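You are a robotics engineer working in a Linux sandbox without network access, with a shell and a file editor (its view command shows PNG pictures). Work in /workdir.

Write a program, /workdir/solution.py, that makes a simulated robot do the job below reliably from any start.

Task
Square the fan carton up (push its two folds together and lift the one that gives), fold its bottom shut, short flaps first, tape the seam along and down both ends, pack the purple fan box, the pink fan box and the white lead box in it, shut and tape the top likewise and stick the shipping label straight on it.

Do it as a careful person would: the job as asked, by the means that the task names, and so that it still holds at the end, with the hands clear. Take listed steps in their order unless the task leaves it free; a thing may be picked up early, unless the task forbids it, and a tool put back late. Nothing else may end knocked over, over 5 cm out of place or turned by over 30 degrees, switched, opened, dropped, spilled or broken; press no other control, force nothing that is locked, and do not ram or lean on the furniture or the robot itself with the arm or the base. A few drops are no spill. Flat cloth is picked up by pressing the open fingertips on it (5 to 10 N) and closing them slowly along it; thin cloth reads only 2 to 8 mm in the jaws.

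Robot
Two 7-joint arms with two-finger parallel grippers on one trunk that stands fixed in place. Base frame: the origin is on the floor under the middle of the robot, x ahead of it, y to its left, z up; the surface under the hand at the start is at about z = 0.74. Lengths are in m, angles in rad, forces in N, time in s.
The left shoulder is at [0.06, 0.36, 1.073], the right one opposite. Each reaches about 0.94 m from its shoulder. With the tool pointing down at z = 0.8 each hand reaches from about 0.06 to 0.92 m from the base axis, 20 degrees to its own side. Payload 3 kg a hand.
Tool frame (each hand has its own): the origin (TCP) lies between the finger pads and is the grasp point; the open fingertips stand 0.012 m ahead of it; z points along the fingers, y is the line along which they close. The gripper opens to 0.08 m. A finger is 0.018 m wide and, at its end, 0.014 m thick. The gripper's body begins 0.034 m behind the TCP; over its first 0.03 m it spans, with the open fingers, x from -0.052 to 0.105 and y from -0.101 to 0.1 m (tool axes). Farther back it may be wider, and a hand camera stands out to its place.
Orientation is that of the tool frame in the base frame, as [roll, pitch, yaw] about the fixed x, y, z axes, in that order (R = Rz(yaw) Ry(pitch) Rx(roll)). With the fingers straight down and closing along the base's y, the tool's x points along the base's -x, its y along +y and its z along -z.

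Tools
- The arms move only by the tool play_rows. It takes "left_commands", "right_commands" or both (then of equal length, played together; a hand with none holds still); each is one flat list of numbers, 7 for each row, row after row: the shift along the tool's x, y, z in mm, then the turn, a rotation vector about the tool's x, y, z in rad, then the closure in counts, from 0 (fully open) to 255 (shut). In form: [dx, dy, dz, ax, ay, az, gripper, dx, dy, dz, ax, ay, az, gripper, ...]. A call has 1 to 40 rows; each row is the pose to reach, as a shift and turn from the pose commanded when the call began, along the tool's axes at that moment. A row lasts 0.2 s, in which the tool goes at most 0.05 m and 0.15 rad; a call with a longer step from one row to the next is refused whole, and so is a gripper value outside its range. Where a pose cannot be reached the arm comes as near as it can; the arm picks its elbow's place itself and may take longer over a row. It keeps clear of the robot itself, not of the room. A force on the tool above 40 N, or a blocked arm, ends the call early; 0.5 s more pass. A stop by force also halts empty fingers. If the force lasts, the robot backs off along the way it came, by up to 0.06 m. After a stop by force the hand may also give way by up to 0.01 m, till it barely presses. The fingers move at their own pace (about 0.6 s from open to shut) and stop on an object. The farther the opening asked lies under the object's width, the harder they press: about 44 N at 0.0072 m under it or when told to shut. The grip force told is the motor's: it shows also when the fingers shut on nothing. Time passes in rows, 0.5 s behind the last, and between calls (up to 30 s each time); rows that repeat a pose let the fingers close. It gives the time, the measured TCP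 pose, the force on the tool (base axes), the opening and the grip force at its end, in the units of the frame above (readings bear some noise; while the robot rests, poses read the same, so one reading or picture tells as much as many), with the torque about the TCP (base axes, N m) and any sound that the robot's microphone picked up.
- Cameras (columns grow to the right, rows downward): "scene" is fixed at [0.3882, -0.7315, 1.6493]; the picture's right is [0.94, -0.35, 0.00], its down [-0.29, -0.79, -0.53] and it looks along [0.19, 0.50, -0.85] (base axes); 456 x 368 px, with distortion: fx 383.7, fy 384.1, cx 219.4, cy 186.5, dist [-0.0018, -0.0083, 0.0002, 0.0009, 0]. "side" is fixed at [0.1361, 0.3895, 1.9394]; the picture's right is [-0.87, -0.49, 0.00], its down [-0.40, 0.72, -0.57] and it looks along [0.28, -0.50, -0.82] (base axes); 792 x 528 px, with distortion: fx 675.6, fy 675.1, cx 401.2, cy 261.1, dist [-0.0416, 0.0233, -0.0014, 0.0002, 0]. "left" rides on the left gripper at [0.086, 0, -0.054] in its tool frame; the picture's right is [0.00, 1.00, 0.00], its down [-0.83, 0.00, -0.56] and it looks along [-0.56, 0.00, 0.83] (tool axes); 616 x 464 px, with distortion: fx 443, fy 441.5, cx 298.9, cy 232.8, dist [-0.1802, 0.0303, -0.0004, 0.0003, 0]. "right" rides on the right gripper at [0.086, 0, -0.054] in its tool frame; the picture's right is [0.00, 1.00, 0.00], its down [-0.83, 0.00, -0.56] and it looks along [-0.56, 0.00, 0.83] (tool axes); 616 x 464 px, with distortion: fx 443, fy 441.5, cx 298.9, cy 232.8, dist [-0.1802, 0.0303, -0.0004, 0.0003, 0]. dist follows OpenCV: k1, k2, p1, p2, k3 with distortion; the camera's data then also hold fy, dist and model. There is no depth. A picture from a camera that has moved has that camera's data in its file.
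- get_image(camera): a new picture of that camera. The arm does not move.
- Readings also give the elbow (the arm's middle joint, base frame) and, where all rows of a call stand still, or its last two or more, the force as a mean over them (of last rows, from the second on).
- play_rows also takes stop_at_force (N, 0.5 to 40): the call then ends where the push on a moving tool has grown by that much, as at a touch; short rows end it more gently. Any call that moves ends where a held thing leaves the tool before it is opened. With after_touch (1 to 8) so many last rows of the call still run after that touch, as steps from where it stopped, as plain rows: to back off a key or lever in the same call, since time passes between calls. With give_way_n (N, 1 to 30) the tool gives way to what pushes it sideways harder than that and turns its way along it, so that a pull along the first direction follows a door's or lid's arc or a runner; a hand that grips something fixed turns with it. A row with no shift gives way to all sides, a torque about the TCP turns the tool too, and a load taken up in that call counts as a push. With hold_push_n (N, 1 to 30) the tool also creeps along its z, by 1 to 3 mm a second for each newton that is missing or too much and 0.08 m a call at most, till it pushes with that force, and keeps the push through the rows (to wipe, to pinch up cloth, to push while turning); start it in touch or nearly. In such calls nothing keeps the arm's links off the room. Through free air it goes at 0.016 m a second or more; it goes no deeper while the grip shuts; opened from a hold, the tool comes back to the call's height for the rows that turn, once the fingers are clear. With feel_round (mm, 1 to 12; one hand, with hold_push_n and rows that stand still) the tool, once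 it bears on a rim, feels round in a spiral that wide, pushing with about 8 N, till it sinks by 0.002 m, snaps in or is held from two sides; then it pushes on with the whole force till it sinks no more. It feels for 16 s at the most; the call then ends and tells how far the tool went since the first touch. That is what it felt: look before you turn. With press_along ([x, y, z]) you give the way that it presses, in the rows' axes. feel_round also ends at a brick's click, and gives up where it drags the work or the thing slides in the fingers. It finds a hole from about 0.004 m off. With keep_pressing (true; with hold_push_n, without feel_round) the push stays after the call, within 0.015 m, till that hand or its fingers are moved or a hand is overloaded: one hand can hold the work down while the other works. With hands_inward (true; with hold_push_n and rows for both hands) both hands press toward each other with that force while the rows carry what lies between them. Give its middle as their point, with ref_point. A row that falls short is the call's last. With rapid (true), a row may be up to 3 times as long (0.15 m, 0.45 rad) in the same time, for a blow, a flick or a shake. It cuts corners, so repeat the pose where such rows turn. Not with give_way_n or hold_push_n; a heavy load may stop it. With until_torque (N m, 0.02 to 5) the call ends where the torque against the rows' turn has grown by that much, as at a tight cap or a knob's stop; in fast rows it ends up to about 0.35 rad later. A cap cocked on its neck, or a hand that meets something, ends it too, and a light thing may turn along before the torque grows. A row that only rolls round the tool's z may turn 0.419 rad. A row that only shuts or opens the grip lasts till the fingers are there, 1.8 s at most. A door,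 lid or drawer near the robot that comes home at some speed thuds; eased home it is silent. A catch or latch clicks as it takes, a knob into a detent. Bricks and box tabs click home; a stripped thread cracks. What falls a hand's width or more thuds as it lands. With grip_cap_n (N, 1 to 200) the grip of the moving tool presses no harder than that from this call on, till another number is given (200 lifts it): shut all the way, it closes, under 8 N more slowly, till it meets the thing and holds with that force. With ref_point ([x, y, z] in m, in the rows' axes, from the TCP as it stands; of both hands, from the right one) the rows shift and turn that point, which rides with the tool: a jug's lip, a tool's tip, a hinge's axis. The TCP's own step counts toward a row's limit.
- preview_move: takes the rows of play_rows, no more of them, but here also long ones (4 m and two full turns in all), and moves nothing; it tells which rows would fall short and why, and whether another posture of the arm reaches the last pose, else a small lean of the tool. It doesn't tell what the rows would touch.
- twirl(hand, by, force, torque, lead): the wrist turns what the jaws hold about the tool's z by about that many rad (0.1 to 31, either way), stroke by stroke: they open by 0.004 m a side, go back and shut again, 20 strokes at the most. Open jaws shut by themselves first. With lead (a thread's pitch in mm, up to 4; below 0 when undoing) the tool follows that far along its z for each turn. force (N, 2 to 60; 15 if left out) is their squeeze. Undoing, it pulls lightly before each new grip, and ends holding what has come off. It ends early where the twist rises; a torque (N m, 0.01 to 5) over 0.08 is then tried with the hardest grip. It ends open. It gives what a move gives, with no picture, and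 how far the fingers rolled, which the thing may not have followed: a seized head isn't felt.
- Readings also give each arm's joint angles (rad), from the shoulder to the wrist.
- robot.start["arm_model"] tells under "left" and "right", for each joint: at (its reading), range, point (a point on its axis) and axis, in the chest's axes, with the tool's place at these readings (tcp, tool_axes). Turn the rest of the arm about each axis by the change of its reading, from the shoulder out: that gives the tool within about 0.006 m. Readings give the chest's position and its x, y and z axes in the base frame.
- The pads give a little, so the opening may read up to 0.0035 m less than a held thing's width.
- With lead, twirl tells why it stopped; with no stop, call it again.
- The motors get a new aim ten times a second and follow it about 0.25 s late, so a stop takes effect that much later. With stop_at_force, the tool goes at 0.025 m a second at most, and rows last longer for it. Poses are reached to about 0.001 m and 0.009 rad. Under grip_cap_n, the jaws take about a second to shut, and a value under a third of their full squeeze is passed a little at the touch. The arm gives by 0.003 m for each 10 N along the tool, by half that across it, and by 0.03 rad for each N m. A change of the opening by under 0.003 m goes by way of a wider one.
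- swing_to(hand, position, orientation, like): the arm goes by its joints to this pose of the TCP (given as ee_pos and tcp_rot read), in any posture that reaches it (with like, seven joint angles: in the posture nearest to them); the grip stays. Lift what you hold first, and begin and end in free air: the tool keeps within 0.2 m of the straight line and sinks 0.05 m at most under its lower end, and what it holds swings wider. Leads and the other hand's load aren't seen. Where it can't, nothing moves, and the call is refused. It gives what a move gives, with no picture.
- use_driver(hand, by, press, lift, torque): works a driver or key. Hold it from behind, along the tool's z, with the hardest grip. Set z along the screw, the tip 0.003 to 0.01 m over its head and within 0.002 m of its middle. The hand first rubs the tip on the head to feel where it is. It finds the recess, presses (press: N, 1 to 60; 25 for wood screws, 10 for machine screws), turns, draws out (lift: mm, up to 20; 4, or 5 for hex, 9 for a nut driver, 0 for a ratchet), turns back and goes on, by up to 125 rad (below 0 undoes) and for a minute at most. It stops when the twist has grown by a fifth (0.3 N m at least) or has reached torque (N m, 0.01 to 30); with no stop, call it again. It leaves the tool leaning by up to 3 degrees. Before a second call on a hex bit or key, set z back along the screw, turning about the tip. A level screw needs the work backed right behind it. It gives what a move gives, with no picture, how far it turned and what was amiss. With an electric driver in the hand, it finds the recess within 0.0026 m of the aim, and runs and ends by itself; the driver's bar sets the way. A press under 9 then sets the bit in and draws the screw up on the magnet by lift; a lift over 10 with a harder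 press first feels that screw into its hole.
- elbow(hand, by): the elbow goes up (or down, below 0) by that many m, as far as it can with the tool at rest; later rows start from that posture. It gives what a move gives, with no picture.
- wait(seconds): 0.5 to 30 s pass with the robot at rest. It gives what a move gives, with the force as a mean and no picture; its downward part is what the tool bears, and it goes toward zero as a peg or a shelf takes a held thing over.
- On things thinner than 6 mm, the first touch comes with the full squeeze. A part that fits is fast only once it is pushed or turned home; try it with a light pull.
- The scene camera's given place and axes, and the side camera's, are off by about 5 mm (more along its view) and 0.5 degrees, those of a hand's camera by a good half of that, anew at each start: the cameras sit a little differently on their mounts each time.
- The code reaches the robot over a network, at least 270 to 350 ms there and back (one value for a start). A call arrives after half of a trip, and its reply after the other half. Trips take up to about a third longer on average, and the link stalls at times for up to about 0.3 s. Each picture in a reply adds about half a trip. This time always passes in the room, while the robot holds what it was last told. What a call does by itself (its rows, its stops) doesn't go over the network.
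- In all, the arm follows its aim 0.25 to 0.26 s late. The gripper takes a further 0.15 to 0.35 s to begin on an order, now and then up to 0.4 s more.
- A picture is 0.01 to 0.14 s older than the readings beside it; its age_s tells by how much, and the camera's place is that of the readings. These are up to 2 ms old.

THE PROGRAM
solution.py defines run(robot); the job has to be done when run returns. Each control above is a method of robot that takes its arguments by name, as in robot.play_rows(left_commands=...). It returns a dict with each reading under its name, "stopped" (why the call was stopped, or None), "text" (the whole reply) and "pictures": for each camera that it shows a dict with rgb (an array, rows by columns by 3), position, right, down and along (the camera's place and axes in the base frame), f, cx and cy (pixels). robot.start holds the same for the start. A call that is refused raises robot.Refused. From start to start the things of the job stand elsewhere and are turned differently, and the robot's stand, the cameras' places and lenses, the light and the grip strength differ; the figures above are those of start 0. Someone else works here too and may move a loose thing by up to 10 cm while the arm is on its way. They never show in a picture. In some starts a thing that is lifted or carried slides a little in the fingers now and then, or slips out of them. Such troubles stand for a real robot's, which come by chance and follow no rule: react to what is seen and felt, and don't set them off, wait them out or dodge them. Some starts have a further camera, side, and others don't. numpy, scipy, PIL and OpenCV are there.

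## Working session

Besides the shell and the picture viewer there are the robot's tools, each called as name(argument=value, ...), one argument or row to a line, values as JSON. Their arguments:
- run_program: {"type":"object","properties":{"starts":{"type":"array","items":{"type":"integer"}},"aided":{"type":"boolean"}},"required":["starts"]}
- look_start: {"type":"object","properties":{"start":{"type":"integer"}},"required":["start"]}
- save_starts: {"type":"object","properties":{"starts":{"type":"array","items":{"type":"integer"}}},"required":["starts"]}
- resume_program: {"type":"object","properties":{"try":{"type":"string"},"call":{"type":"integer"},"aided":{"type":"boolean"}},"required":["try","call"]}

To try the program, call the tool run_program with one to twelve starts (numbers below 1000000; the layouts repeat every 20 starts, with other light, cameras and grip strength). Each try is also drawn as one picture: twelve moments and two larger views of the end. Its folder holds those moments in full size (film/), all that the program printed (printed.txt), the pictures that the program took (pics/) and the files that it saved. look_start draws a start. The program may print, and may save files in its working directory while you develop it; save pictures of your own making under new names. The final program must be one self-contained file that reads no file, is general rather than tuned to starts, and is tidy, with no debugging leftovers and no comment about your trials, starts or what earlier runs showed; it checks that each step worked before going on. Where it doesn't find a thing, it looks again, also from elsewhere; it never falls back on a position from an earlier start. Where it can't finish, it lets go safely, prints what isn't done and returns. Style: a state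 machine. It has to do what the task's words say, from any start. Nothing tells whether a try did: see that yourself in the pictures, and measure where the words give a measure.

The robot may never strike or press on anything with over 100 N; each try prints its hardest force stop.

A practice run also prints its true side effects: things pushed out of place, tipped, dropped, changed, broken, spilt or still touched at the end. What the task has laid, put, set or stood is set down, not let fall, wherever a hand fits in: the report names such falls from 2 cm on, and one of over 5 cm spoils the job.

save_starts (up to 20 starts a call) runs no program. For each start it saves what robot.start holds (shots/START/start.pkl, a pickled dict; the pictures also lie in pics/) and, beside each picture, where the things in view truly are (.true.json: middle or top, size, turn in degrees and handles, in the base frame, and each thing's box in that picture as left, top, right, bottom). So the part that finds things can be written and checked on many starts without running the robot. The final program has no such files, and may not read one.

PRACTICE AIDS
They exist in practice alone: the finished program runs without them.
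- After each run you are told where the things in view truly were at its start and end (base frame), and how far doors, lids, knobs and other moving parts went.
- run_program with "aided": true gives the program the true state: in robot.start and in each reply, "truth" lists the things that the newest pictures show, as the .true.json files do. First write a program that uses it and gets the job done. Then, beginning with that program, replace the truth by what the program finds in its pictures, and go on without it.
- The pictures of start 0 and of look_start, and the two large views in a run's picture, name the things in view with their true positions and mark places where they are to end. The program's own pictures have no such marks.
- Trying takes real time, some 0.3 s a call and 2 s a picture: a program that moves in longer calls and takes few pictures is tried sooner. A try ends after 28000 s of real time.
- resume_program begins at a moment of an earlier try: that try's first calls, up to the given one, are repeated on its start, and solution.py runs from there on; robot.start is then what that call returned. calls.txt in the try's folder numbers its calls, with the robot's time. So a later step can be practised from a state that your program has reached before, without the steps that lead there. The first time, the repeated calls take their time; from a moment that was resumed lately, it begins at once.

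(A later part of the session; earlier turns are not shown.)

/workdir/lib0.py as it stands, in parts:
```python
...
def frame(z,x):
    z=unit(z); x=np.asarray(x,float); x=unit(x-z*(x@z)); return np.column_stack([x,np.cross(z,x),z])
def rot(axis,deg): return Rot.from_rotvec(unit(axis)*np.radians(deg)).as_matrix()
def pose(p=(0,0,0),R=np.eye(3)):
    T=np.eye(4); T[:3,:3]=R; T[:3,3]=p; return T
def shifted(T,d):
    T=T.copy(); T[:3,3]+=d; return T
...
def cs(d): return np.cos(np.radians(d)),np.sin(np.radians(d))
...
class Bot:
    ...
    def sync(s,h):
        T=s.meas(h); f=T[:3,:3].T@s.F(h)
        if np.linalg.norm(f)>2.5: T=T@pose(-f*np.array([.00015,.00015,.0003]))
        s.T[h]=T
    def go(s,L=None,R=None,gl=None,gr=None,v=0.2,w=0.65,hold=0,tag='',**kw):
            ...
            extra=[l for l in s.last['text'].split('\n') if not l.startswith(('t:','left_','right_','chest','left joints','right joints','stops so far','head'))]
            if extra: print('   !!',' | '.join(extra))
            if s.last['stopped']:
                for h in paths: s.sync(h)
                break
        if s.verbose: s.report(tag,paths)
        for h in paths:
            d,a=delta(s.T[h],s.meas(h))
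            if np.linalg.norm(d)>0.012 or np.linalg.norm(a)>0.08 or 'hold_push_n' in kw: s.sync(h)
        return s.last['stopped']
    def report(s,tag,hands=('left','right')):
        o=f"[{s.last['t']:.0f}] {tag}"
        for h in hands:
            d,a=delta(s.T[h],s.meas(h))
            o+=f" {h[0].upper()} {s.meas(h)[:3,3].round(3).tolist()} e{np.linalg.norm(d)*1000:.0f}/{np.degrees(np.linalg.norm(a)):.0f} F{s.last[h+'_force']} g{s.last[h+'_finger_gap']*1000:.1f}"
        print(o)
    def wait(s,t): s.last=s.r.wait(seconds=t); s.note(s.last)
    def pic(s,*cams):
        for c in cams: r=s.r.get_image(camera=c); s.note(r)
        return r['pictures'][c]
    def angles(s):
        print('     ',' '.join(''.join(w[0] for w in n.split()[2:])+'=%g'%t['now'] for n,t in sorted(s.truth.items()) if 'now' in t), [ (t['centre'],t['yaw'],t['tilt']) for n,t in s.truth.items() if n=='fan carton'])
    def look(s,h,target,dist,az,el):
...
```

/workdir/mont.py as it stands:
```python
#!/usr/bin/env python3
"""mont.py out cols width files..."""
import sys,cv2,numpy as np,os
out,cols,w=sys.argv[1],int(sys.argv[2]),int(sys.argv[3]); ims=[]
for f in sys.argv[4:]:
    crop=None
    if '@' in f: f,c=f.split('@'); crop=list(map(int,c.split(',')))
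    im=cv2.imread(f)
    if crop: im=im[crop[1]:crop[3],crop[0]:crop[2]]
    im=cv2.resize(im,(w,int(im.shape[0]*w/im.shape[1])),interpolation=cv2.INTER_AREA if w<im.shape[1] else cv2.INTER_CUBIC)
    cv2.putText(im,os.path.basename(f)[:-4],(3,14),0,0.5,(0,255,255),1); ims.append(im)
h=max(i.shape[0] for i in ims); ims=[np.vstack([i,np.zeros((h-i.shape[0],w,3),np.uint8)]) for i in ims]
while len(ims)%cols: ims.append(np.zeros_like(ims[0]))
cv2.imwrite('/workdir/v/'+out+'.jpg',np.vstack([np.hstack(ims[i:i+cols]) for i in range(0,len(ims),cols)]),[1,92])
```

View /workdir/v/a.jpg

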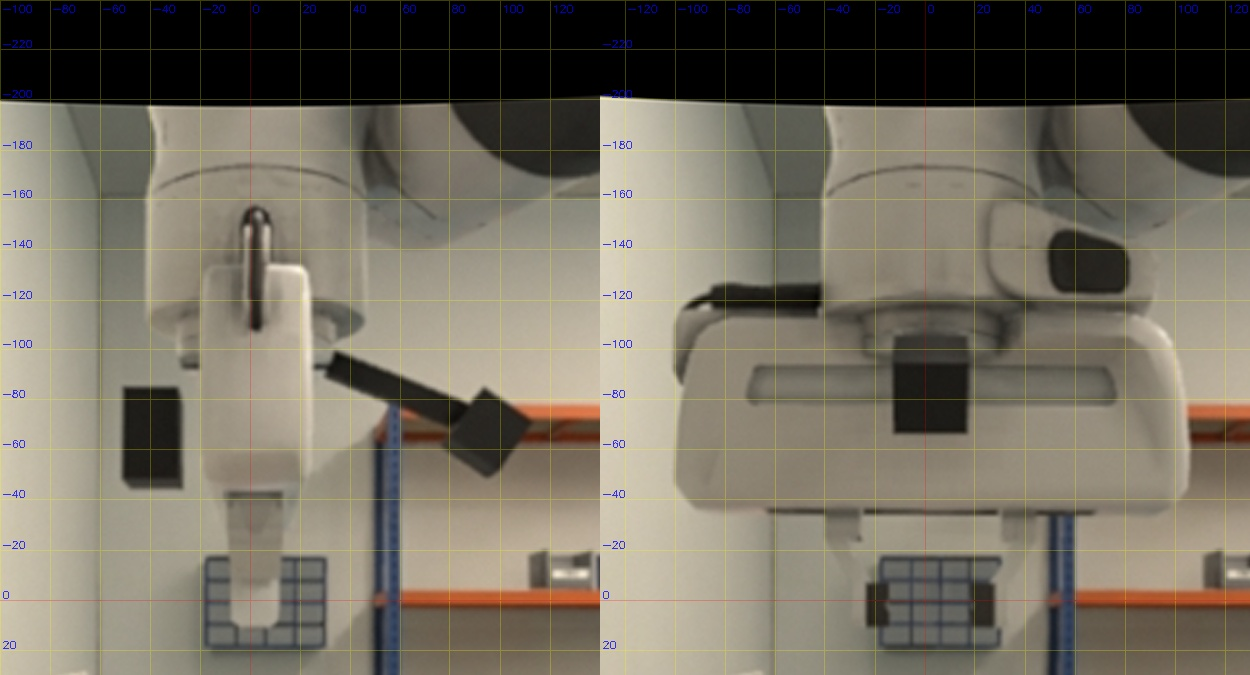

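View /workdir/v/b.jpg

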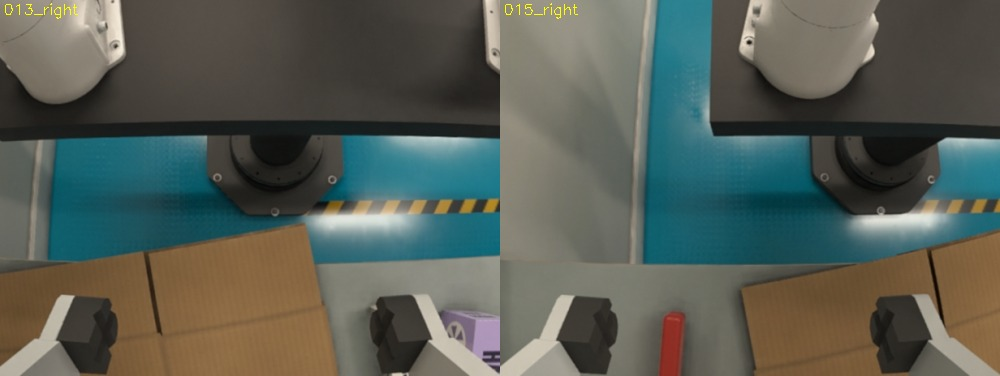

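```bash
cd /workdir
cat >> lib0.py <<'E'
def tip(p,R): return pose(np.array(p)-R[:,2]*0.012,R)
E
cat > exp.py <<'E'
def run(robot):
    b=Bot(robot)
    u=np.array([*cs(-80),0]); w=np.cross(Z,u); c=np.array([0.466,-0.114,0.74])
    P=lambda a,h,d=0: c+a*u+h*Z+d*w
    RL=frame(-Z,-u); RR=frame(-Z,-u)
    b.go(L=tip(P(-0.14,0.15),RL),R=tip(P(0.338,0.15),RR),gl=130,gr=130)
    b.go(L=tip(P(-0.14,0.02),RL),R=tip(P(0.338,0.02),RR),tag='low')
    b.go(R=tip(P(0.338,-0.005),RR),stop_at_force=3,v=0.01,tag='touch')
    b.go(L=tip(P(-0.14,-0.005),RL),stop_at_force=3,v=0.01,tag='touch')
    b.go(L=tip(P(-0.132,0.002),RL),R=tip(P(0.334,0.004),RR))
    b.go(R=tip(P(0.32,0.004),RR),stop_at_force=4,v=0.01,tag='push')
    b.pic('scene','side'); b.angles()
    a0=(b.T['right'][:3,3]-c)@u
    print(a0)
    for th in (4,8,14,22,32,45):
        a=a0-0.2*(cs(2)[0]-cs(th)[0])-0.0005
        b.go(R=tip(P(a,0.004+0.2*(cs(th)[1]-cs(2)[1])),RR),v=0.04,tag=str(th)); b.angles()
    b.pic('scene','side'); b.angles()
E
cat lib0.py exp.py > solution.py
```

```text
(no output)
```

run_program(
  starts=[6],
  aided=true,
)

```text
start 6: the program ran to its end; ended at 26 s after 16 calls; force stops 0; side effects: pk carton left is still touched; picture: runs/005_start6/film.png
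truly, at the start (base frame, m): fan carton middle [0.466, -0.114, 0.742], turned -80.0 degrees; purple fan box middle [0.504, 0.168, 0.778], turned -97.0 degrees; fan carton inside top [0.422, -0.122, 0.843], turned -80.0 degrees; pink fan box middle [0.569, 0.271, 0.778], turned 77.0 degrees; white lead box middle [0.448, 0.082, 0.76], turned -79.0 degrees; shipping label middle [0.679, 0.138, 0.815], turned -103.0 degrees; fan carton back top flap middle [0.601, -0.292, 0.753], turned to 0.0 degrees (shut 90.0, open 0.0); label feeder middle [0.704, 0.132, 0.777], turned -103.0 degrees; leaflet middle [0.853, -0.303, 0.873], turned -93.0 degrees; fan carton back wall middle [0.502, -0.31, 0.753], turned to 178.0 degrees (shut 90.0, open 0.0); fan carton front top flap middle [0.566, -0.096, 0.742], turned to 0.0 degrees (shut 90.0, open 0.0); fan carton left top flap middle [0.558, -0.077, 0.749], turned to 0.0 degrees (shut 90.0, open 0.0); new impeller middle [0.523, 0.465, 0.752], turned -90.0 degrees; fan carton left wall middle [0.462, -0.094, 0.749], turned to 2.0 degrees (shut 90.0, open 0.0); red scrap tray middle [0.648, 0.425, 0.755], turned -90.0 degrees; fan carton back bottom flap middle [0.402, -0.328, 0.753], turned to 0.0 degrees (shut 90.0, open 0.0)
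truly, at the end (base frame, m): fan carton middle [0.465, -0.11, 0.742], turned -80.0 degrees; purple fan box middle [0.504, 0.168, 0.778], turned -97.0 degrees; fan carton inside top [0.421, -0.118, 0.843], turned -80.0 degrees; pink fan box middle [0.569, 0.271, 0.778], turned 77.0 degrees; white lead box middle [0.448, 0.082, 0.76], turned -79.0 degrees; shipping label middle [0.679, 0.138, 0.815], turned -103.0 degrees; fan carton left wall middle [0.462, -0.09, 0.749], turned to 2.0 degrees (shut 90.0, open 0.0); fan carton left top flap middle [0.558, -0.073, 0.749], turned to 0.0 degrees (shut 90.0, open 0.0); fan carton left bottom flap middle [0.366, -0.107, 0.749], turned to 0.0 degrees (shut 90.0, open 0.0); fan carton back wall middle [0.5, -0.307, 0.753], turned to 178.0 degrees (shut 90.0, open 0.0); fan carton front top flap middle [0.565, -0.092, 0.742], turned to 0.0 degrees (shut 90.0, open 0.0); fan carton front bottom flap middle [0.365, -0.128, 0.742], turned to 0.0 degrees (shut 90.0, open 0.0); fan carton back top flap middle [0.6, -0.289, 0.753], turned to 0.1 degrees (shut 90.0, open 0.0); fan carton back bottom flap middle [0.4, -0.325, 0.753], turned to 0.1 degrees (shut 90.0, open 0.0); red tape gun middle [0.556, -0.524, 0.769], turned -5.0 degrees; label feeder middle [0.704, 0.132, 0.777], turned -103.0 degrees
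truly, parts that move: fan carton back top flap turns from 90 (shut) to 0 (open) degrees: 0 at the start, 0 to 0.1 on the way, 0.1 at the end; fan carton back wall turns from 90 (shut) to 0 (open) degrees: 178 at the start, 178 to 178 on the way, 178 at the end; fan carton front top flap turns from 90 (shut) to 0 (open) degrees: 0 at the start, 0 to 0 on the way, 0 at the end; fan carton left top flap turns from 90 (shut) to 0 (open) degrees: 0 at the start, 0 to 0 on the way, 0 at the end; fan carton left wall turns from 90 (shut) to 0 (open) degrees: 2 at the start, 2 to 2 on the way, 2 at the end; fan carton back bottom flap turns from 90 (shut) to 0 (open) degrees: 0 at the start, 0 to 0.1 on the way, 0.1 at the end; fan carton left bottom flap turns from 90 (shut) to 0 (open) degrees: 0 at the start, 0 to 0 on the way, 0 at the end; fan carton front bottom flap turns from 90 (shut) to 0 (open) degrees: 0 at the start, 0 to 0 on the way, 0 at the end
[3]  L [0.441, 0.024, 0.902] e1/0 F[-0.9, -0.2, -0.5] g39.7 R [0.524, -0.447, 0.901] e1/0 F[0.3, 0.4, 0.3] g39.1
[5] low L [0.442, 0.025, 0.775] e4/0 F[0.4, 0.3, 0.2] g39.7 R [0.524, -0.448, 0.772] e2/0 F[0.4, 0.5, 0.4] g39.1
   !! stopped in row 13 (right hand): the force on the tool changed by as much as was asked; the commanded pose now lies on the row's line, as far along as the tool got
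[8] touch R [0.525, -0.448, 0.752] e0/0 F[0.2, 0.7, -0.1] g39.1
   !! stopped in row 13 (left hand): the force on the tool changed by as much as was asked; the commanded pose now lies on the row's line, as far along as the tool got
[12] touch L [0.442, 0.026, 0.752] e0/0 F[0.1, 0.2, 0.3] g39.7
[13]  L [0.443, 0.015, 0.754] e1/0 F[-0.2, 0.3, -0.4] g39.7 R [0.525, -0.443, 0.756] e1/0 F[0.7, -0.9, -0.4] g39.1
   !! stopped in row 7 (right hand): the force on the tool changed by as much as was asked; the commanded pose now lies on the row's line, as far along as the tool got
[15] push R [0.523, -0.434, 0.757] e0/0 F[-0.1, -0.2, -0.3] g39.1
      bbf=0 btf=0 bw=178 fbf=0 ftf=0 lbf=0 ltf=0 lw=2 [([0.466, -0.11, 0.742], -80.0, 0)]
0.3246888903117178
[17] 4 R [0.523, -0.434, 0.762] e1/0 F[-0.1, 0.0, 0.4] g39.1
      bbf=0 btf=0 bw=178 fbf=0 ftf=0 lbf=0 ltf=0 lw=2 [([0.466, -0.11, 0.742], -80.0, 0)]
[18] 8 R [0.523, -0.432, 0.776] e1/0 F[0.5, -0.2, -0.1] g39.1
      bbf=0.1 btf=0.1 bw=178 fbf=0 ftf=0 lbf=0 ltf=0 lw=2 [([0.465, -0.11, 0.742], -80.0, 0)]
[20] 14 R [0.521, -0.428, 0.795] e2/0 F[-0.4, 0.7, -0.2] g39.1
      bbf=0.1 btf=0.1 bw=178 fbf=0 ftf=0 lbf=0 ltf=0 lw=2 [([0.465, -0.11, 0.742], -80.0, 0)]
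[21] 22 R [0.519, -0.419, 0.823] e1/0 F[-1.0, -0.1, -0.4] g39.1
      bbf=0.1 btf=0.1 bw=178 fbf=0 ftf=0 lbf=0 ltf=0 lw=2 [([0.465, -0.11, 0.742], -80.0, 0)]
[23] 32 R [0.517, -0.404, 0.854] e1/0 F[-0.1, -0.2, 0.6] g39.1
      bbf=0.1 btf=0.1 bw=178 fbf=0 ftf=0 lbf=0 ltf=0 lw=2 [([0.465, -0.11, 0.742], -80.0, 0)]
[25] 45 R [0.512, -0.376, 0.89] e1/0 F[-0.5, -0.5, 0.7] g39.1
      bbf=0.1 btf=0.1 bw=178 fbf=0 ftf=0 lbf=0 ltf=0 lw=2 [([0.465, -0.11, 0.742], -80.0, 0)]
      bbf=0.1 btf=0.1 bw=178 fbf=0 ftf=0 lbf=0 ltf=0 lw=2 [([0.465, -0.11, 0.742], -80.0, 0)]
```

```bash
cd /workdir; cat > exp.py <<'E'
def run(robot):
    b=Bot(robot)
    u=np.array([*cs(-80),0]); w=np.cross(Z,u); c=np.array([0.466,-0.114,0.74])
    P=lambda a,h,d=0: c+a*u+h*Z+d*w
    RL=frame(-Z,-u); RR=frame(-Z,-u)
    a0=(b.T['right'][:3,3]-c)@u
    b.go(R=tip(P(a0-0.002,0.004),RR),v=0.01,tag='pre',hold=2)
    b.go(R=tip(P(a0-0.003,0.004),RR),v=0.01,tag='pre',hold=2)
    for th in (4,8,14,22,32,45):
        a=a0-0.2*(cs(2)[0]-cs(th)[0])-0.003
        b.go(R=tip(P(a,0.004+0.2*(cs(th)[1]-cs(2)[1])),RR),v=0.04,tag=str(th),hold=2); b.angles()
    b.pic('scene','side'); b.angles()
E
cat lib0.py exp.py > solution.py
```

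```text
(no output)
```

resume_program(
  try="005_start6",
  call=6,
  aided=true,
)

```text
start 6: the program ran to its end; ended at 30 s after 10 calls; force stops 1, the hardest at 43 N; side effects: none; picture: runs/006_start6/film.png
truly, at the start (base frame, m): fan carton middle [0.466, -0.114, 0.742], turned -80.0 degrees; purple fan box middle [0.504, 0.168, 0.778], turned -97.0 degrees; fan carton inside top [0.422, -0.122, 0.843], turned -80.0 degrees; pink fan box middle [0.569, 0.271, 0.778], turned 77.0 degrees; white lead box middle [0.448, 0.082, 0.76], turned -79.0 degrees; shipping label middle [0.679, 0.138, 0.815], turned -103.0 degrees; fan carton back top flap middle [0.601, -0.292, 0.753], turned to 0.0 degrees (shut 90.0, open 0.0); label feeder middle [0.704, 0.132, 0.777], turned -103.0 degrees; leaflet middle [0.853, -0.303, 0.873], turned -93.0 degrees; fan carton back wall middle [0.502, -0.31, 0.753], turned to 178.0 degrees (shut 90.0, open 0.0); fan carton front top flap middle [0.566, -0.096, 0.742], turned to 0.0 degrees (shut 90.0, open 0.0); fan carton left top flap middle [0.558, -0.077, 0.749], turned to 0.0 degrees (shut 90.0, open 0.0); new impeller middle [0.523, 0.465, 0.752], turned -90.0 degrees; fan carton left wall middle [0.462, -0.094, 0.749], turned to 2.0 degrees (shut 90.0, open 0.0); red scrap tray middle [0.648, 0.425, 0.755], turned -90.0 degrees; fan carton back bottom flap middle [0.402, -0.328, 0.753], turned to 0.0 degrees (shut 90.0, open 0.0)
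truly, at the end (base frame, m): fan carton middle [0.464, -0.101, 0.742], turned -80.0 degrees; purple fan box middle [0.504, 0.168, 0.778], turned -97.0 degrees; fan carton inside top [0.42, -0.109, 0.844], turned -80.0 degrees; pink fan box middle [0.569, 0.271, 0.778], turned 77.0 degrees; white lead box middle [0.448, 0.082, 0.76], turned -79.0 degrees; shipping label middle [0.679, 0.138, 0.815], turned -103.0 degrees; fan carton left wall middle [0.461, -0.081, 0.749], turned to 2.0 degrees (shut 90.0, open 0.0); fan carton left top flap middle [0.557, -0.064, 0.749], turned to 0.3 degrees (shut 90.0, open 0.0); fan carton left bottom flap middle [0.365, -0.098, 0.749], turned to 0.3 degrees (shut 90.0, open 0.0); fan carton back wall middle [0.5, -0.297, 0.753], turned to 178.0 degrees (shut 90.0, open 0.0); fan carton front top flap middle [0.564, -0.083, 0.742], turned to -0.0 degrees (shut 90.0, open 0.0); red tape gun middle [0.556, -0.524, 0.769], turned -5.0 degrees; fan carton front bottom flap middle [0.365, -0.119, 0.742], turned to -0.0 degrees (shut 90.0, open 0.0); fan carton back bottom flap middle [0.4, -0.315, 0.752], turned to 0.3 degrees (shut 90.0, open 0.0); fan carton back top flap middle [0.6, -0.279, 0.752], turned to 0.3 degrees (shut 90.0, open 0.0); label feeder middle [0.704, 0.132, 0.777], turned -103.0 degrees
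truly, parts that move: fan carton back top flap turns from 90 (shut) to 0 (open) degrees: 0 at the start, 0 to 0.3 on the way, 0.3 at the end; fan carton back wall turns from 90 (shut) to 0 (open) degrees: 178 at the start, 177.9 to 178 on the way, 178 at the end; fan carton front top flap turns from 90 (shut) to 0 (open) degrees: 0 at the start, 0 to 0 on the way, -0 at the end; fan carton left top flap turns from 90 (shut) to 0 (open) degrees: 0 at the start, 0 to 0.3 on the way, 0.3 at the end; fan carton left wall turns from 90 (shut) to 0 (open) degrees: 2 at the start, 2 to 2.1 on the way, 2 at the end; fan carton back bottom flap turns from 90 (shut) to 0 (open) degrees: 0 at the start, 0 to 0.3 on the way, 0.3 at the end; fan carton left bottom flap turns from 90 (shut) to 0 (open) degrees: 0 at the start, 0 to 0.3 on the way, 0.3 at the end; fan carton front bottom flap turns from 90 (shut) to 0 (open) degrees: 0 at the start, 0 to 0 on the way, -0 at the end
[16] pre R [0.522, -0.434, 0.756] e2/0 F[0.1, -2.6, 1.9] g39.2
[18] pre R [0.522, -0.433, 0.755] e3/0 F[-0.2, -5.5, 1.5] g39.2
[19] 4 R [0.523, -0.432, 0.761] e2/0 F[0.4, -5.0, -0.9] g39.2
      bbf=0 btf=0 bw=178 fbf=0 ftf=0 lbf=0 ltf=0 lw=2 [([0.465, -0.108, 0.743], -80.0, 1)]
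[21] 8 R [0.521, -0.431, 0.776] e3/0 F[0.3, -5.1, -0.4] g39.2
      bbf=0 btf=0 bw=178 fbf=0 ftf=0 lbf=0 ltf=0 lw=2 [([0.465, -0.108, 0.747], -80.0, 2)]
[23] 14 R [0.522, -0.429, 0.797] e4/0 F[0.9, -7.1, -0.2] g39.2
      bbf=0 btf=0 bw=178 fbf=0 ftf=0 lbf=0 ltf=0 lw=2 [([0.465, -0.107, 0.753], -80.0, 5)]
[25] 22 R [0.52, -0.423, 0.824] e6/0 F[3.1, -16.0, 1.1] g39.2
      bbf=0 btf=0 bw=178 fbf=0 ftf=0 lbf=0 ltf=0 lw=2.1 [([0.465, -0.104, 0.76], -80.0, 9)]
[27] 32 R [0.518, -0.412, 0.858] e12/1 F[4.4, -30.7, 5.9] g39.2
      bbf=0 btf=0 bw=177.9 fbf=0 ftf=0 lbf=0 ltf=0 lw=2.1 [([0.464, -0.099, 0.769], -80.0, 13)]
   !! stopped in row 3 (right hand): the force on the tool passed its limit at 43 N (the readings are from after the stop); the commanded pose is now the measured one
[28] 45 R [0.517, -0.407, 0.868] e0/0 F[-0.6, 0.5, 0.7] g39.2
      bbf=0.3 btf=0.3 bw=178 fbf=-0 ftf=-0 lbf=0.3 ltf=0.3 lw=2 [([0.464, -0.101, 0.744], -80.0, 1)]
      bbf=0.3 btf=0.3 bw=178 fbf=-0 ftf=-0 lbf=0.3 ltf=0.3 lw=2 [([0.464, -0.101, 0.742], -80.0, 0)]
```

```bash
cd /workdir; cat > exp.py <<'E'
def run(robot):
    b=Bot(robot)
    u=np.array([*cs(-80),0]); w=np.cross(Z,u); c=np.array([0.466,-0.114,0.74])
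    P=lambda a,h,d=0: c+a*u+h*Z+d*w
    RL=frame(-Z,-u); RR=frame(-Z,-u)
    a0=(b.T['right'][:3,3]-c)@u
    L0=b.T['left']
    for d in (0.003,0.006,0.009,0.012):
        b.go(L=shifted(L0,u*d),R=tip(P(a0-d,0.004),RR),v=0.01,tag='pre',hold=2); b.angles()
    for h in (0.006,0.009,0.013,0.02,0.03):
        b.go(R=tip(P(a0-d,h),RR),v=0.01,tag=str(h),hold=2); b.angles()
    b.pic('scene','side'); b.angles()
E
sed -i 's/if np.linalg.norm(d)>0.012 or/if np.linalg.norm(d)>0.008+0.0005*np.linalg.norm(s.F(h)) or/' lib0.py
cat lib0.py exp.py > solution.py
```

```text
(no output)
```

resume_program(
  try="005_start6",
  call=6,
  aided=true,
)

```text
start 6: the program ran to its end; ended at 31 s after 11 calls; force stops 0; side effects: pk carton is still touched; pk carton right is still touched; pk carton back is still touched; pk carton left is still touched; picture: runs/007_start6/film.png
truly, at the start (base frame, m): fan carton middle [0.466, -0.114, 0.742], turned -80.0 degrees; purple fan box middle [0.504, 0.168, 0.778], turned -97.0 degrees; fan carton inside top [0.422, -0.122, 0.843], turned -80.0 degrees; pink fan box middle [0.569, 0.271, 0.778], turned 77.0 degrees; white lead box middle [0.448, 0.082, 0.76], turned -79.0 degrees; shipping label middle [0.679, 0.138, 0.815], turned -103.0 degrees; fan carton back top flap middle [0.601, -0.292, 0.753], turned to 0.0 degrees (shut 90.0, open 0.0); label feeder middle [0.704, 0.132, 0.777], turned -103.0 degrees; leaflet middle [0.853, -0.303, 0.873], turned -93.0 degrees; fan carton back wall middle [0.502, -0.31, 0.753], turned to 178.0 degrees (shut 90.0, open 0.0); fan carton front top flap middle [0.566, -0.096, 0.742], turned to 0.0 degrees (shut 90.0, open 0.0); fan carton left top flap middle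 [0.558, -0.077, 0.749], turned to 0.0 degrees (shut 90.0, open 0.0); new impeller middle [0.523, 0.465, 0.752], turned -90.0 degrees; fan carton left wall middle [0.462, -0.094, 0.749], turned to 2.0 degrees (shut 90.0, open 0.0); red scrap tray middle [0.648, 0.425, 0.755], turned -90.0 degrees; fan carton back bottom flap middle [0.402, -0.328, 0.753], turned to 0.0 degrees (shut 90.0, open 0.0)
truly, at the end (base frame, m): fan carton middle [0.466, -0.11, 0.742], turned -80.0 degrees; purple fan box middle [0.504, 0.168, 0.778], turned -97.0 degrees; fan carton inside top [0.422, -0.118, 0.843], turned -80.0 degrees; pink fan box middle [0.569, 0.271, 0.778], turned 77.0 degrees; white lead box middle [0.448, 0.082, 0.76], turned -79.0 degrees; shipping label middle [0.679, 0.138, 0.815], turned -103.0 degrees; fan carton left wall middle [0.463, -0.089, 0.762], turned to 9.6 degrees (shut 90.0, open 0.0); red tape gun middle [0.556, -0.524, 0.769], turned -5.0 degrees; fan carton back wall middle [0.501, -0.305, 0.779], turned to 170.4 degrees (shut 90.0, open 0.0); fan carton left top flap middle [0.558, -0.072, 0.762], turned to 0.0 degrees (shut 90.0, open 0.0); fan carton left bottom flap middle [0.367, -0.106, 0.762], turned to 0.0 degrees (shut 90.0, open 0.0); fan carton right bottom flap middle [0.409, -0.343, 0.758], turned to -0.0 degrees (shut 90.0, open 0.0); fan carton right top flap middle [0.6, -0.309, 0.758], turned to -0.0 degrees (shut 90.0, open 0.0); fan carton back bottom flap middle [0.401, -0.322, 0.779], turned to 0.0 degrees (shut 90.0, open 0.0); fan carton front top flap middle [0.566, -0.093, 0.742], turned to 0.0 degrees (shut 90.0, open 0.0); fan carton front bottom flap middle [0.367, -0.128, 0.742], turned to 0.0 degrees (shut 90.0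, open 0.0)
truly, parts that move: fan carton back top flap turns from 90 (shut) to 0 (open) degrees: 0 at the start, 0 to 0 on the way, 0 at the end; fan carton back wall turns from 90 (shut) to 0 (open) degrees: 178 at the start, 170.4 to 178 on the way, 170.4 at the end; fan carton front top flap turns from 90 (shut) to 0 (open) degrees: 0 at the start, 0 to 0 on the way, 0 at the end; fan carton left top flap turns from 90 (shut) to 0 (open) degrees: 0 at the start, 0 to 0 on the way, 0 at the end; fan carton left wall turns from 90 (shut) to 0 (open) degrees: 2 at the start, 2 to 9.6 on the way, 9.6 at the end; fan carton back bottom flap turns from 90 (shut) to 0 (open) degrees: 0 at the start, 0 to 0 on the way, 0 at the end; fan carton left bottom flap turns from 90 (shut) to 0 (open) degrees: 0 at the start, 0 to 0 on the way, 0 at the end; fan carton front bottom flap turns from 90 (shut) to 0 (open) degrees: 0 at the start, 0 to 0 on the way, 0 at the end
[16] pre L [0.443, 0.017, 0.754] e3/0 F[-2.2, 7.1, 2.2] g39.7 R [0.523, -0.434, 0.757] e3/0 F[-0.9, -8.2, 1.5] g39.4
      bbf=0 btf=0 bw=178 fbf=0 ftf=0 lbf=0 ltf=0 lw=2 [([0.466, -0.11, 0.742], -80.0, 0)]
[18] pre L [0.443, 0.017, 0.754] e6/1 F[-4.7, 15.7, 6.7] g39.7 R [0.523, -0.434, 0.757] e6/1 F[2.9, -12.7, 0.8] g39.4
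      bbf=0 btf=0 bw=178 fbf=0 ftf=0 lbf=0 ltf=0 lw=2 [([0.466, -0.11, 0.742], -80.0, 0)]
[20] pre L [0.443, 0.016, 0.754] e8/1 F[-6.5, 21.6, 7.3] g39.7 R [0.522, -0.434, 0.757] e9/1 F[4.2, -21.9, 1.5] g39.3
      bbf=0 btf=0 bw=178 fbf=0 ftf=0 lbf=0 ltf=0 lw=2 [([0.466, -0.11, 0.742], -80.0, 0)]
[21] pre L [0.444, 0.016, 0.754] e11/1 F[-9.0, 28.8, 8.8] g39.7 R [0.522, -0.434, 0.757] e12/1 F[4.3, -28.5, 1.4] g39.3
      bbf=0 btf=0 bw=178 fbf=0 ftf=0 lbf=0 ltf=0 lw=2 [([0.466, -0.11, 0.742], -80.0, 0)]
[23] 0.006 R [0.522, -0.434, 0.758] e12/1 F[4.9, -28.1, -0.4] g39.3
      bbf=0 btf=0 bw=177.8 fbf=0 ftf=0 lbf=0 ltf=0 lw=2.2 [([0.466, -0.11, 0.742], -80.0, 0)]
[24] 0.009 R [0.521, -0.434, 0.761] e12/1 F[3.9, -28.5, 0.1] g39.3
      bbf=0 btf=0 bw=176.8 fbf=0 ftf=0 lbf=0 ltf=0 lw=3.2 [([0.466, -0.11, 0.742], -80.0, 0)]
[26] 0.013 R [0.522, -0.433, 0.766] e12/1 F[5.1, -30.4, 1.2] g39.3
      bbf=0 btf=0 bw=175.6 fbf=0 ftf=0 lbf=0 ltf=0 lw=4.4 [([0.466, -0.11, 0.742], -80.0, 0)]
[28] 0.02 R [0.522, -0.432, 0.773] e11/1 F[4.6, -27.9, 2.2] g39.3
      bbf=0 btf=0 bw=173.5 fbf=0 ftf=0 lbf=0 ltf=0 lw=6.5 [([0.466, -0.11, 0.742], -80.0, 0)]
[30] 0.03 R [0.522, -0.431, 0.784] e10/1 F[4.2, -23.1, 2.2] g39.3
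      bbf=0 btf=0 bw=170.4 fbf=0 ftf=0 lbf=0 ltf=0 lw=9.6 [([0.466, -0.11, 0.742], -80.0, 0)]
      bbf=0 btf=0 bw=170.4 fbf=0 ftf=0 lbf=0 ltf=0 lw=9.6 rbf=-0 rtf=-0 [([0.466, -0.11, 0.742], -80.0, 0)]
```

```bash
cd /workdir
cat > exp.py <<'E'
def run(robot):
    b=Bot(robot)
    u=np.array([*cs(-80),0]); w=np.cross(Z,u); c=np.array([0.466,-0.110,0.74])
    P=lambda a,h,d=0: c+a*u+h*Z+d*w
    RL=frame(-Z,-u); RR=frame(-Z,-u)
    def arc(th,pre): return tip(P(0.12+0.009+0.2*cs(th)[0]+0.0035*cs(th)[1]-pre,-0.004+0.2*cs(th)[1]),RR)
    L=lambda pre,h=0.003: tip(P(-0.129+pre,h),RL)
    for th,pre in ((14,0.005),(20,0.002),(30,0.001),(45,0.0)):
        b.go(L=L(pre),R=arc(th,pre),v=0.04,tag=str(th),hold=2); b.angles()
    for th in (55,65,75,85,95):
        b.go(L=L(min(0,-0.0035*cs(th)[1]-0.043+0.058/np.tan(np.radians(th))),0.003),R=arc(th,0),v=0.04,tag=str(th),hold=2); b.angles()
    b.pic('scene','side'); b.angles()
    b.go(R=shifted(b.T['right'],u*0.06),v=0.05); b.angles()
    b.go(R=shifted(b.T['right'],u*0.06+Z*0.05),v=0.1); b.angles()
    b.wait(5); b.angles()
    b.pic('scene','side'); b.angles()
E
cat lib0.py exp.py > solution.py
```

```text
(no output)
```

resume_program(
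  try="007_start6",
  call=15,
  aided=true,
)

```text
start 6: the program ran to its end; ended at 61 s after 16 calls; force stops 1, the hardest at 46 N; side effects: none; picture: runs/008_start6/film.png
truly, at the start (base frame, m): fan carton middle [0.466, -0.114, 0.742], turned -80.0 degrees; purple fan box middle [0.504, 0.168, 0.778], turned -97.0 degrees; fan carton inside top [0.422, -0.122, 0.843], turned -80.0 degrees; pink fan box middle [0.569, 0.271, 0.778], turned 77.0 degrees; white lead box middle [0.448, 0.082, 0.76], turned -79.0 degrees; shipping label middle [0.679, 0.138, 0.815], turned -103.0 degrees; fan carton back top flap middle [0.601, -0.292, 0.753], turned to 0.0 degrees (shut 90.0, open 0.0); label feeder middle [0.704, 0.132, 0.777], turned -103.0 degrees; leaflet middle [0.853, -0.303, 0.873], turned -93.0 degrees; fan carton back wall middle [0.502, -0.31, 0.753], turned to 178.0 degrees (shut 90.0, open 0.0); fan carton front top flap middle [0.566, -0.096, 0.742], turned to 0.0 degrees (shut 90.0, open 0.0); fan carton left top flap middle [0.558, -0.077, 0.749], turned to 0.0 degrees (shut 90.0, open 0.0); new impeller middle [0.523, 0.465, 0.752], turned -90.0 degrees; fan carton left wall middle [0.462, -0.094, 0.749], turned to 2.0 degrees (shut 90.0, open 0.0); red scrap tray middle [0.648, 0.425, 0.755], turned -90.0 degrees; fan carton back bottom flap middle [0.402, -0.328, 0.753], turned to 0.0 degrees (shut 90.0, open 0.0)
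truly, at the end (base frame, m): fan carton middle [0.467, -0.117, 0.742], turned -80.0 degrees; purple fan box middle [0.503, 0.177, 0.778], turned -102.0 degrees; fan carton inside top [0.423, -0.124, 0.843], turned -80.0 degrees; pink fan box middle [0.569, 0.271, 0.778], turned 77.0 degrees; white lead box middle [0.446, 0.097, 0.76], turned -79.0 degrees; shipping label middle [0.679, 0.138, 0.815], turned -103.0 degrees; fan carton left wall middle [0.464, -0.096, 0.756], turned to 6.1 degrees (shut 90.0, open 0.0); fan carton left top flap middle [0.56, -0.08, 0.756], turned to 0.0 degrees (shut 90.0, open 0.0); fan carton left bottom flap middle [0.367, -0.113, 0.756], turned to 0.0 degrees (shut 90.0, open 0.0); fan carton front top flap middle [0.567, -0.1, 0.742], turned to 0.3 degrees (shut 90.0, open 0.0); fan carton front bottom flap middle [0.367, -0.134, 0.742], turned to 0.0 degrees (shut 90.0, open 0.0); fan carton back wall middle [0.5, -0.313, 0.767], turned to 173.9 degrees (shut 90.0, open 0.0); fan carton back top flap middle [0.6, -0.296, 0.767], turned to 0.0 degrees (shut 90.0, open 0.0); fan carton back bottom flap middle [0.4, -0.33, 0.767], turned to 0.0 degrees (shut 90.0, open 0.0); fan carton right top flap middle [0.6, -0.317, 0.752], turned to -0.0 degrees (shut 90.0, open 0.0); fan carton right bottom flap middle [0.407, -0.35, 0.752], turned to -0.0 degrees (shut 90.0, open 0.0)
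truly, parts that move: fan carton back top flap turns from 90 (shut) to 0 (open) degrees: 0 at the start, 0 to 0 on the way, 0 at the end; fan carton back wall turns from 90 (shut) to 0 (open) degrees: 178 at the start, 89.4 to 178 on the way, 173.9 at the end; fan carton front top flap turns from 90 (shut) to 0 (open) degrees: 0 at the start, 0 to 0.4 on the way, 0.3 at the end; fan carton left top flap turns from 90 (shut) to 0 (open) degrees: 0 at the start, 0 to 0 on the way, 0 at the end; fan carton left wall turns from 90 (shut) to 0 (open) degrees: 2 at the start, 2 to 90.6 on the way, 6.1 at the end; fan carton back bottom flap turns from 90 (shut) to 0 (open) degrees: 0 at the start, 0 to 0 on the way, 0 at the end; fan carton left bottom flap turns from 90 (shut) to 0 (open) degrees: 0 at the start, 0 to 0 on the way, 0 at the end; fan carton front bottom flap turns from 90 (shut) to 0 (open) degrees: 0 at the start, 0 to 0.1 on the way, 0 at the end
, -17.9, 8.6] g39.1
      bbf=0 btf=0 bw=149.4 fbf=0 ftf=0 lbf=0 ltf=0 lw=30.6 [([0.466, -0.111, 0.742], -80.0, 0)]
[38] 45 L [0.443, 0.014, 0.755] e3/0 F[-1.5, 8.7, -2.2] g39.5 R [0.514, -0.376, 0.89] e3/1 F[-0.2, -6.4, 3.7] g39.1
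      bbf=0 btf=0 bw=131.6 fbf=0.1 ftf=0.1 lbf=0 ltf=0 lw=48.4 [([0.466, -0.115, 0.743], -80.0, 0)]
[40] 55 L [0.443, 0.017, 0.758] e6/2 F[-1.7, 8.8, 5.9] g39.5 R [0.508, -0.35, 0.911] e3/1 F[1.6, -6.5, -0.6] g39.1
      bbf=0 btf=0 bw=122.6 fbf=0.1 ftf=0.1 lbf=0 ltf=0 lw=57.4 [([0.466, -0.115, 0.742], -80.0, 0)]
[43] 65 L [0.441, 0.03, 0.76] e8/2 F[-1.7, 5.5, 8.9] g39.5 R [0.502, -0.32, 0.928] e4/1 F[0.8, -4.4, 0.4] g39.1
      bbf=0 btf=0 bw=112.5 fbf=0.1 ftf=0.1 lbf=0 ltf=0 lw=67.5 [([0.466, -0.115, 0.742], -80.0, 0)]
[45] 75 L [0.438, 0.042, 0.758] e7/2 F[-1.1, 7.8, 7.0] g39.5 R [0.497, -0.287, 0.94] e5/1 F[0.3, -3.7, 0.6] g39.1
      bbf=0 btf=0 bw=102.6 fbf=0.1 ftf=0.1 lbf=0 ltf=0 lw=77.4 [([0.466, -0.115, 0.742], -80.0, 0)]
[47] 85 L [0.437, 0.051, 0.759] e7/1 F[-0.9, 1.4, 4.1] g39.5 R [0.49, -0.253, 0.948] e5/1 F[1.2, -1.8, 0.3] g39.1
      bbf=0 btf=0 bw=91.7 fbf=0.1 ftf=0.1 lbf=0 ltf=0 lw=88.3 [([0.467, -0.12, 0.744], -80.0, 1)]
   !! the left wrist leant on something, up to 41 N | hardest press of base, trunk or arm so far: 41 N | stopped in row 6 (right hand): the force on the tool passed its limit at 46 N (the readings are from after the stop); the commanded pose is now the measured one
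[49] 95 L [0.438, 0.064, 0.758] e0/0 F[0.3, 0.2, -1.1] g39.5 R [0.488, -0.236, 0.95] e1/0 F[1.4, -4.8, 1.1] g39.1
      bbf=0 btf=0 bw=89.4 fbf=0.1 ftf=0.4 lbf=0 ltf=0 lw=90.6 [([0.467, -0.123, 0.752], -80.0, 5)]
      bbf=0 btf=0 bw=90.8 fbf=0.1 ftf=0.4 lbf=0 ltf=0 lw=89.2 rbf=-0 rtf=-0 [([0.467, -0.117, 0.752], -80.0, 5)]
   !! the left wrist leant on something, up to 5 N | hardest press of base, trunk or arm so far: 41 N
[52]  R [0.498, -0.292, 0.947] e3/0 F[-0.4, -0.9, -0.9] g39.1
      bbf=0 btf=0 bw=106.5 fbf=0.1 ftf=0.4 lbf=0 ltf=0 lw=73.5 rbf=-0 rtf=-0 [([0.467, -0.117, 0.748], -80.0, 3)]
   !! hardest press of base, trunk or arm so far: 41 N
[54]  R [0.508, -0.353, 0.997] e2/0 F[-0.6, 0.2, 0.5] g39.1
      bbf=0 btf=0 bw=167.1 fbf=0 ftf=0.3 lbf=0 ltf=0 lw=12.9 rbf=-0 rtf=-0 [([0.467, -0.117, 0.742], -80.0, 0)]
      bbf=0 btf=0 bw=173 fbf=0 ftf=0.3 lbf=0 ltf=0 lw=7 rbf=-0 rtf=-0 [([0.467, -0.117, 0.742], -80.0, 0)]
      bbf=0 btf=0 bw=173.7 fbf=0 ftf=0.3 lbf=0 ltf=0 lw=6.3 rbf=-0 rtf=-0 [([0.467, -0.117, 0.742], -80.0, 0)]
```

```bash
cd /workdir/runs/008_start6; head -8 printed.txt | cut -c1-170; cd pics;  ../../../mont.py a 2 700 $(ls *.png | tail -4 | head -2)
```

```text
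[32] 14 L [0.444, 0.016, 0.754] e5/0 F[-4.5, 26.8, 1.3] g39.5 R [0.522, -0.429, 0.797] e5/0 F[3.9, -27.8, 4.5] g39.1
      bbf=0 btf=0 bw=166.3 fbf=0 ftf=0 lbf=0 ltf=0 lw=13.7 [([0.466, -0.11, 0.742], -80.0, 0)]
[33] 20 L [0.443, 0.017, 0.754] e2/0 F[-4.0, 21.3, 0.0] g39.5 R [0.522, -0.423, 0.817] e2/0 F[3.6, -18.2, 4.3] g39.1
      bbf=0 btf=0 bw=160.3 fbf=0 ftf=0 lbf=0 ltf=0 lw=19.7 [([0.466, -0.11, 0.742], -80.0, 0)]
[36] 30 L [0.443, 0.017, 0.754] e2/0 F[-2.7, 17.6, -0.9] g39.5 R [0.519, -0.408, 0.852] e4/0 F[4.0, -17.9, 8.6] g39.1
      bbf=0 btf=0 bw=149.4 fbf=0 ftf=0 lbf=0 ltf=0 lw=30.6 [([0.466, -0.111, 0.742], -80.0, 0)]
[38] 45 L [0.443, 0.014, 0.755] e3/0 F[-1.5, 8.7, -2.2] g39.5 R [0.514, -0.376, 0.89] e3/1 F[-0.2, -6.4, 3.7] g39.1
      bbf=0 btf=0 bw=131.6 fbf=0.1 ftf=0.1 lbf=0 ltf=0 lw=48.4 [([0.466, -0.115, 0.743], -80.0, 0)]
```

View /workdir/v/a.jpg

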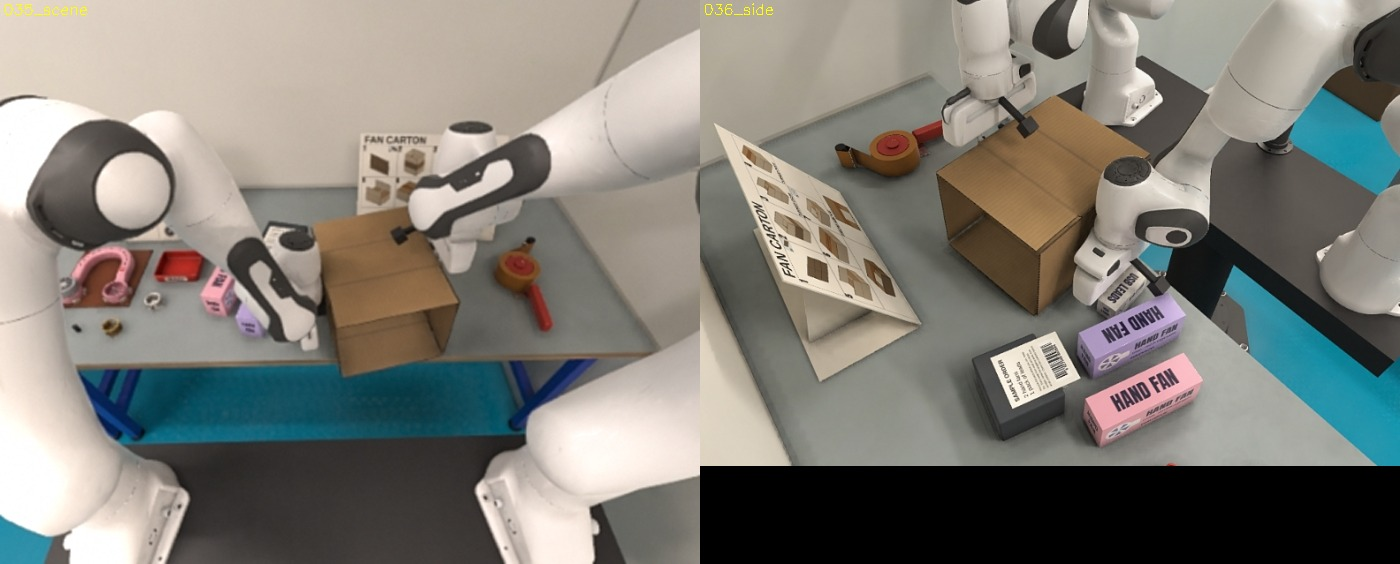

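```bash
cd /workdir
cat > dev.py <<'E'

_run=run
def run(robot):
    import pickle, zlib, builtins, traceback
    class Proxy:
        def __init__(s):
            s.Refused=robot.Refused; s.old=[]; s.f=open('log.pkl','wb'); s.n=0
            if REPLAY:
                with open('/workdir/runs/%s/log.pkl'%REPLAY[0],'rb') as f:
                    for i in range(REPLAY[1]+1): s.old.append(pickle.load(f))
                s.start=s.unpack(s.old[0][2])
            else: s.start=robot.start
            s.keep('start',{},s.start)
        def unpack(s,b): return pickle.loads(zlib.decompress(b))
        def keep(s,name,kw,r): pickle.dump((name,kw,zlib.compress(pickle.dumps(r),1)),s.f); s.f.flush()
        def __getattr__(s,name):
            def call(**kw):
                s.n+=1
                if s.n<len(s.old):
                    nm,k,r=s.old[s.n]; r=s.unpack(r)
                    if nm!=name: raise SystemExit('replay diverged at %d: %s was %s'%(s.n,name,nm))
                    for a in kw:
                        if a.endswith('commands') and (a not in k or len(k[a])!=len(kw[a]) or np.abs(np.array(k[a])-kw[a]).max()>0.05): _print('replay differs at',s.n)
                else:
                    try: r=getattr(robot,name)(**kw)
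                    except robot.Refused as e: r=str(e)
                s.keep(name,kw,r)
                if isinstance(r,str): raise robot.Refused(r)
                return r
            return call
    _print=builtins.print
    px=Proxy()
    def quiet(*a,**k):
        if px.n>=len(px.old): _print('#%d'%px.n,*a,**k)
    globals()['print']=quiet
    _run(px)
E
cat > mk.sh <<'E'
#!/bin/bash
cd /workdir
{ cat ${SRC:-lib0.py exp.py}; if [ -n "$1" ]; then echo "REPLAY=('$(basename $(ls -d runs/$1*))',$2)"; else echo "REPLAY=None"; fi; cat dev.py; } > solution.py
python3 -m py_compile solution.py
E
chmod +x mk.sh
sed -i 's/\[.00015,.00015,.0003\]/[.0004,.0004,.0003]/' lib0.py
python3 - <<'E'
s=open('/workdir/lib0.py').read()
s=s.replace("""' '.join(''.join(w[0] for w in n.split()[2:])+'=%g'%t['now'] for n,t in sorted(s.truth.items()) if 'now' in t)""","""' '.join(''.join(w[0] for w in n.split()[2:])+'=%g'%t['now'] for n,t in sorted(s.truth.items()) if abs(t.get('now',0))>0.5 and 'back wall' not in n and 'right wall' not in n)""")
open('/workdir/lib0.py','w').write(s)
E
cat > exp.py <<'E'
def square(b,c,u):
    w=np.cross(Z,u)
    P=lambda a,h,d=0: c+a*u+h*Z+d*w
    RL=frame(-Z,u); RR=frame(-Z,-u)
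    b.go(L=tip(P(-0.137,0.15),RL),R=tip(P(0.337,0.15),RR),gl=130,gr=130)
    b.go(L=tip(P(-0.137,0.004),RL),R=tip(P(0.337,0.005),RR),v=0.1,tag='low')
    def both(th,pre):
        s=min(0.2*(1-cs(th)[0]),0.09); lean=np.clip(th-26,0,42)
        RLl=rot(w,-lean)@RL
        if RLl[:,2]@u<0: RLl=rot(w,lean)@RL
        L=pose(P(-0.12+s+pre-0.0035*cs(th)[1]*min(1,lean/20),0.004+0.016*lean/42)+0.016*lean/42/np.tan(np.radians(th))*u,RLl)@pose([-0.009,0,-0.012])
        depth=np.interp(th,[2,12,30],[0.0055,0.0055,0.047])
        R=tip(P(0.12+s+0.2*cs(th)[0]+0.0035*cs(th)[1]+np.interp(th,[12,30],[0.009,0.0105])-pre,0.0035+0.2*cs(th)[1]+np.interp(th,[12,30],[0,0.0035])-depth),RR)
        return L,R
    L,R=both(2,0.0115); b.go(L=L,R=R,v=0.02,tag='pre',hold=2); b.angles()
    for seg in (((4,.0115),(7,.010),(12,.005)),((17,.002),(23,.001),(30,.001)),((37,.001),(44,.001),(50,0.001)),((56,0.001),(62,.001),(68,0.001))):
        LR=[both(*k) for k in seg]
        b.go(L=[k[0] for k in LR],R=[k[1] for k in LR],v=0.04,tag=str(seg[-1][0]),hold=2); b.angles()
    b.pic('scene','side')
    b.go(R=[shifted(both(t,0)[1],-Z*0.002) for t in (73,78,84,90)],v=0.04,tag='90',hold=2); b.angles()
    b.go(L=shifted(b.T['left'],-u*0.03+Z*0.25)); b.wait(2); b.report('held'); b.angles()
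    b.pic('scene','side')
    return c+0.09*u
def run(robot):
    b=Bot(robot)
    u=np.array([*cs(-80),0]); c=np.array([0.466,-0.114,0.74])
    c=square(b,c,u)
E
./mk.sh
```

```text
(no output)
```

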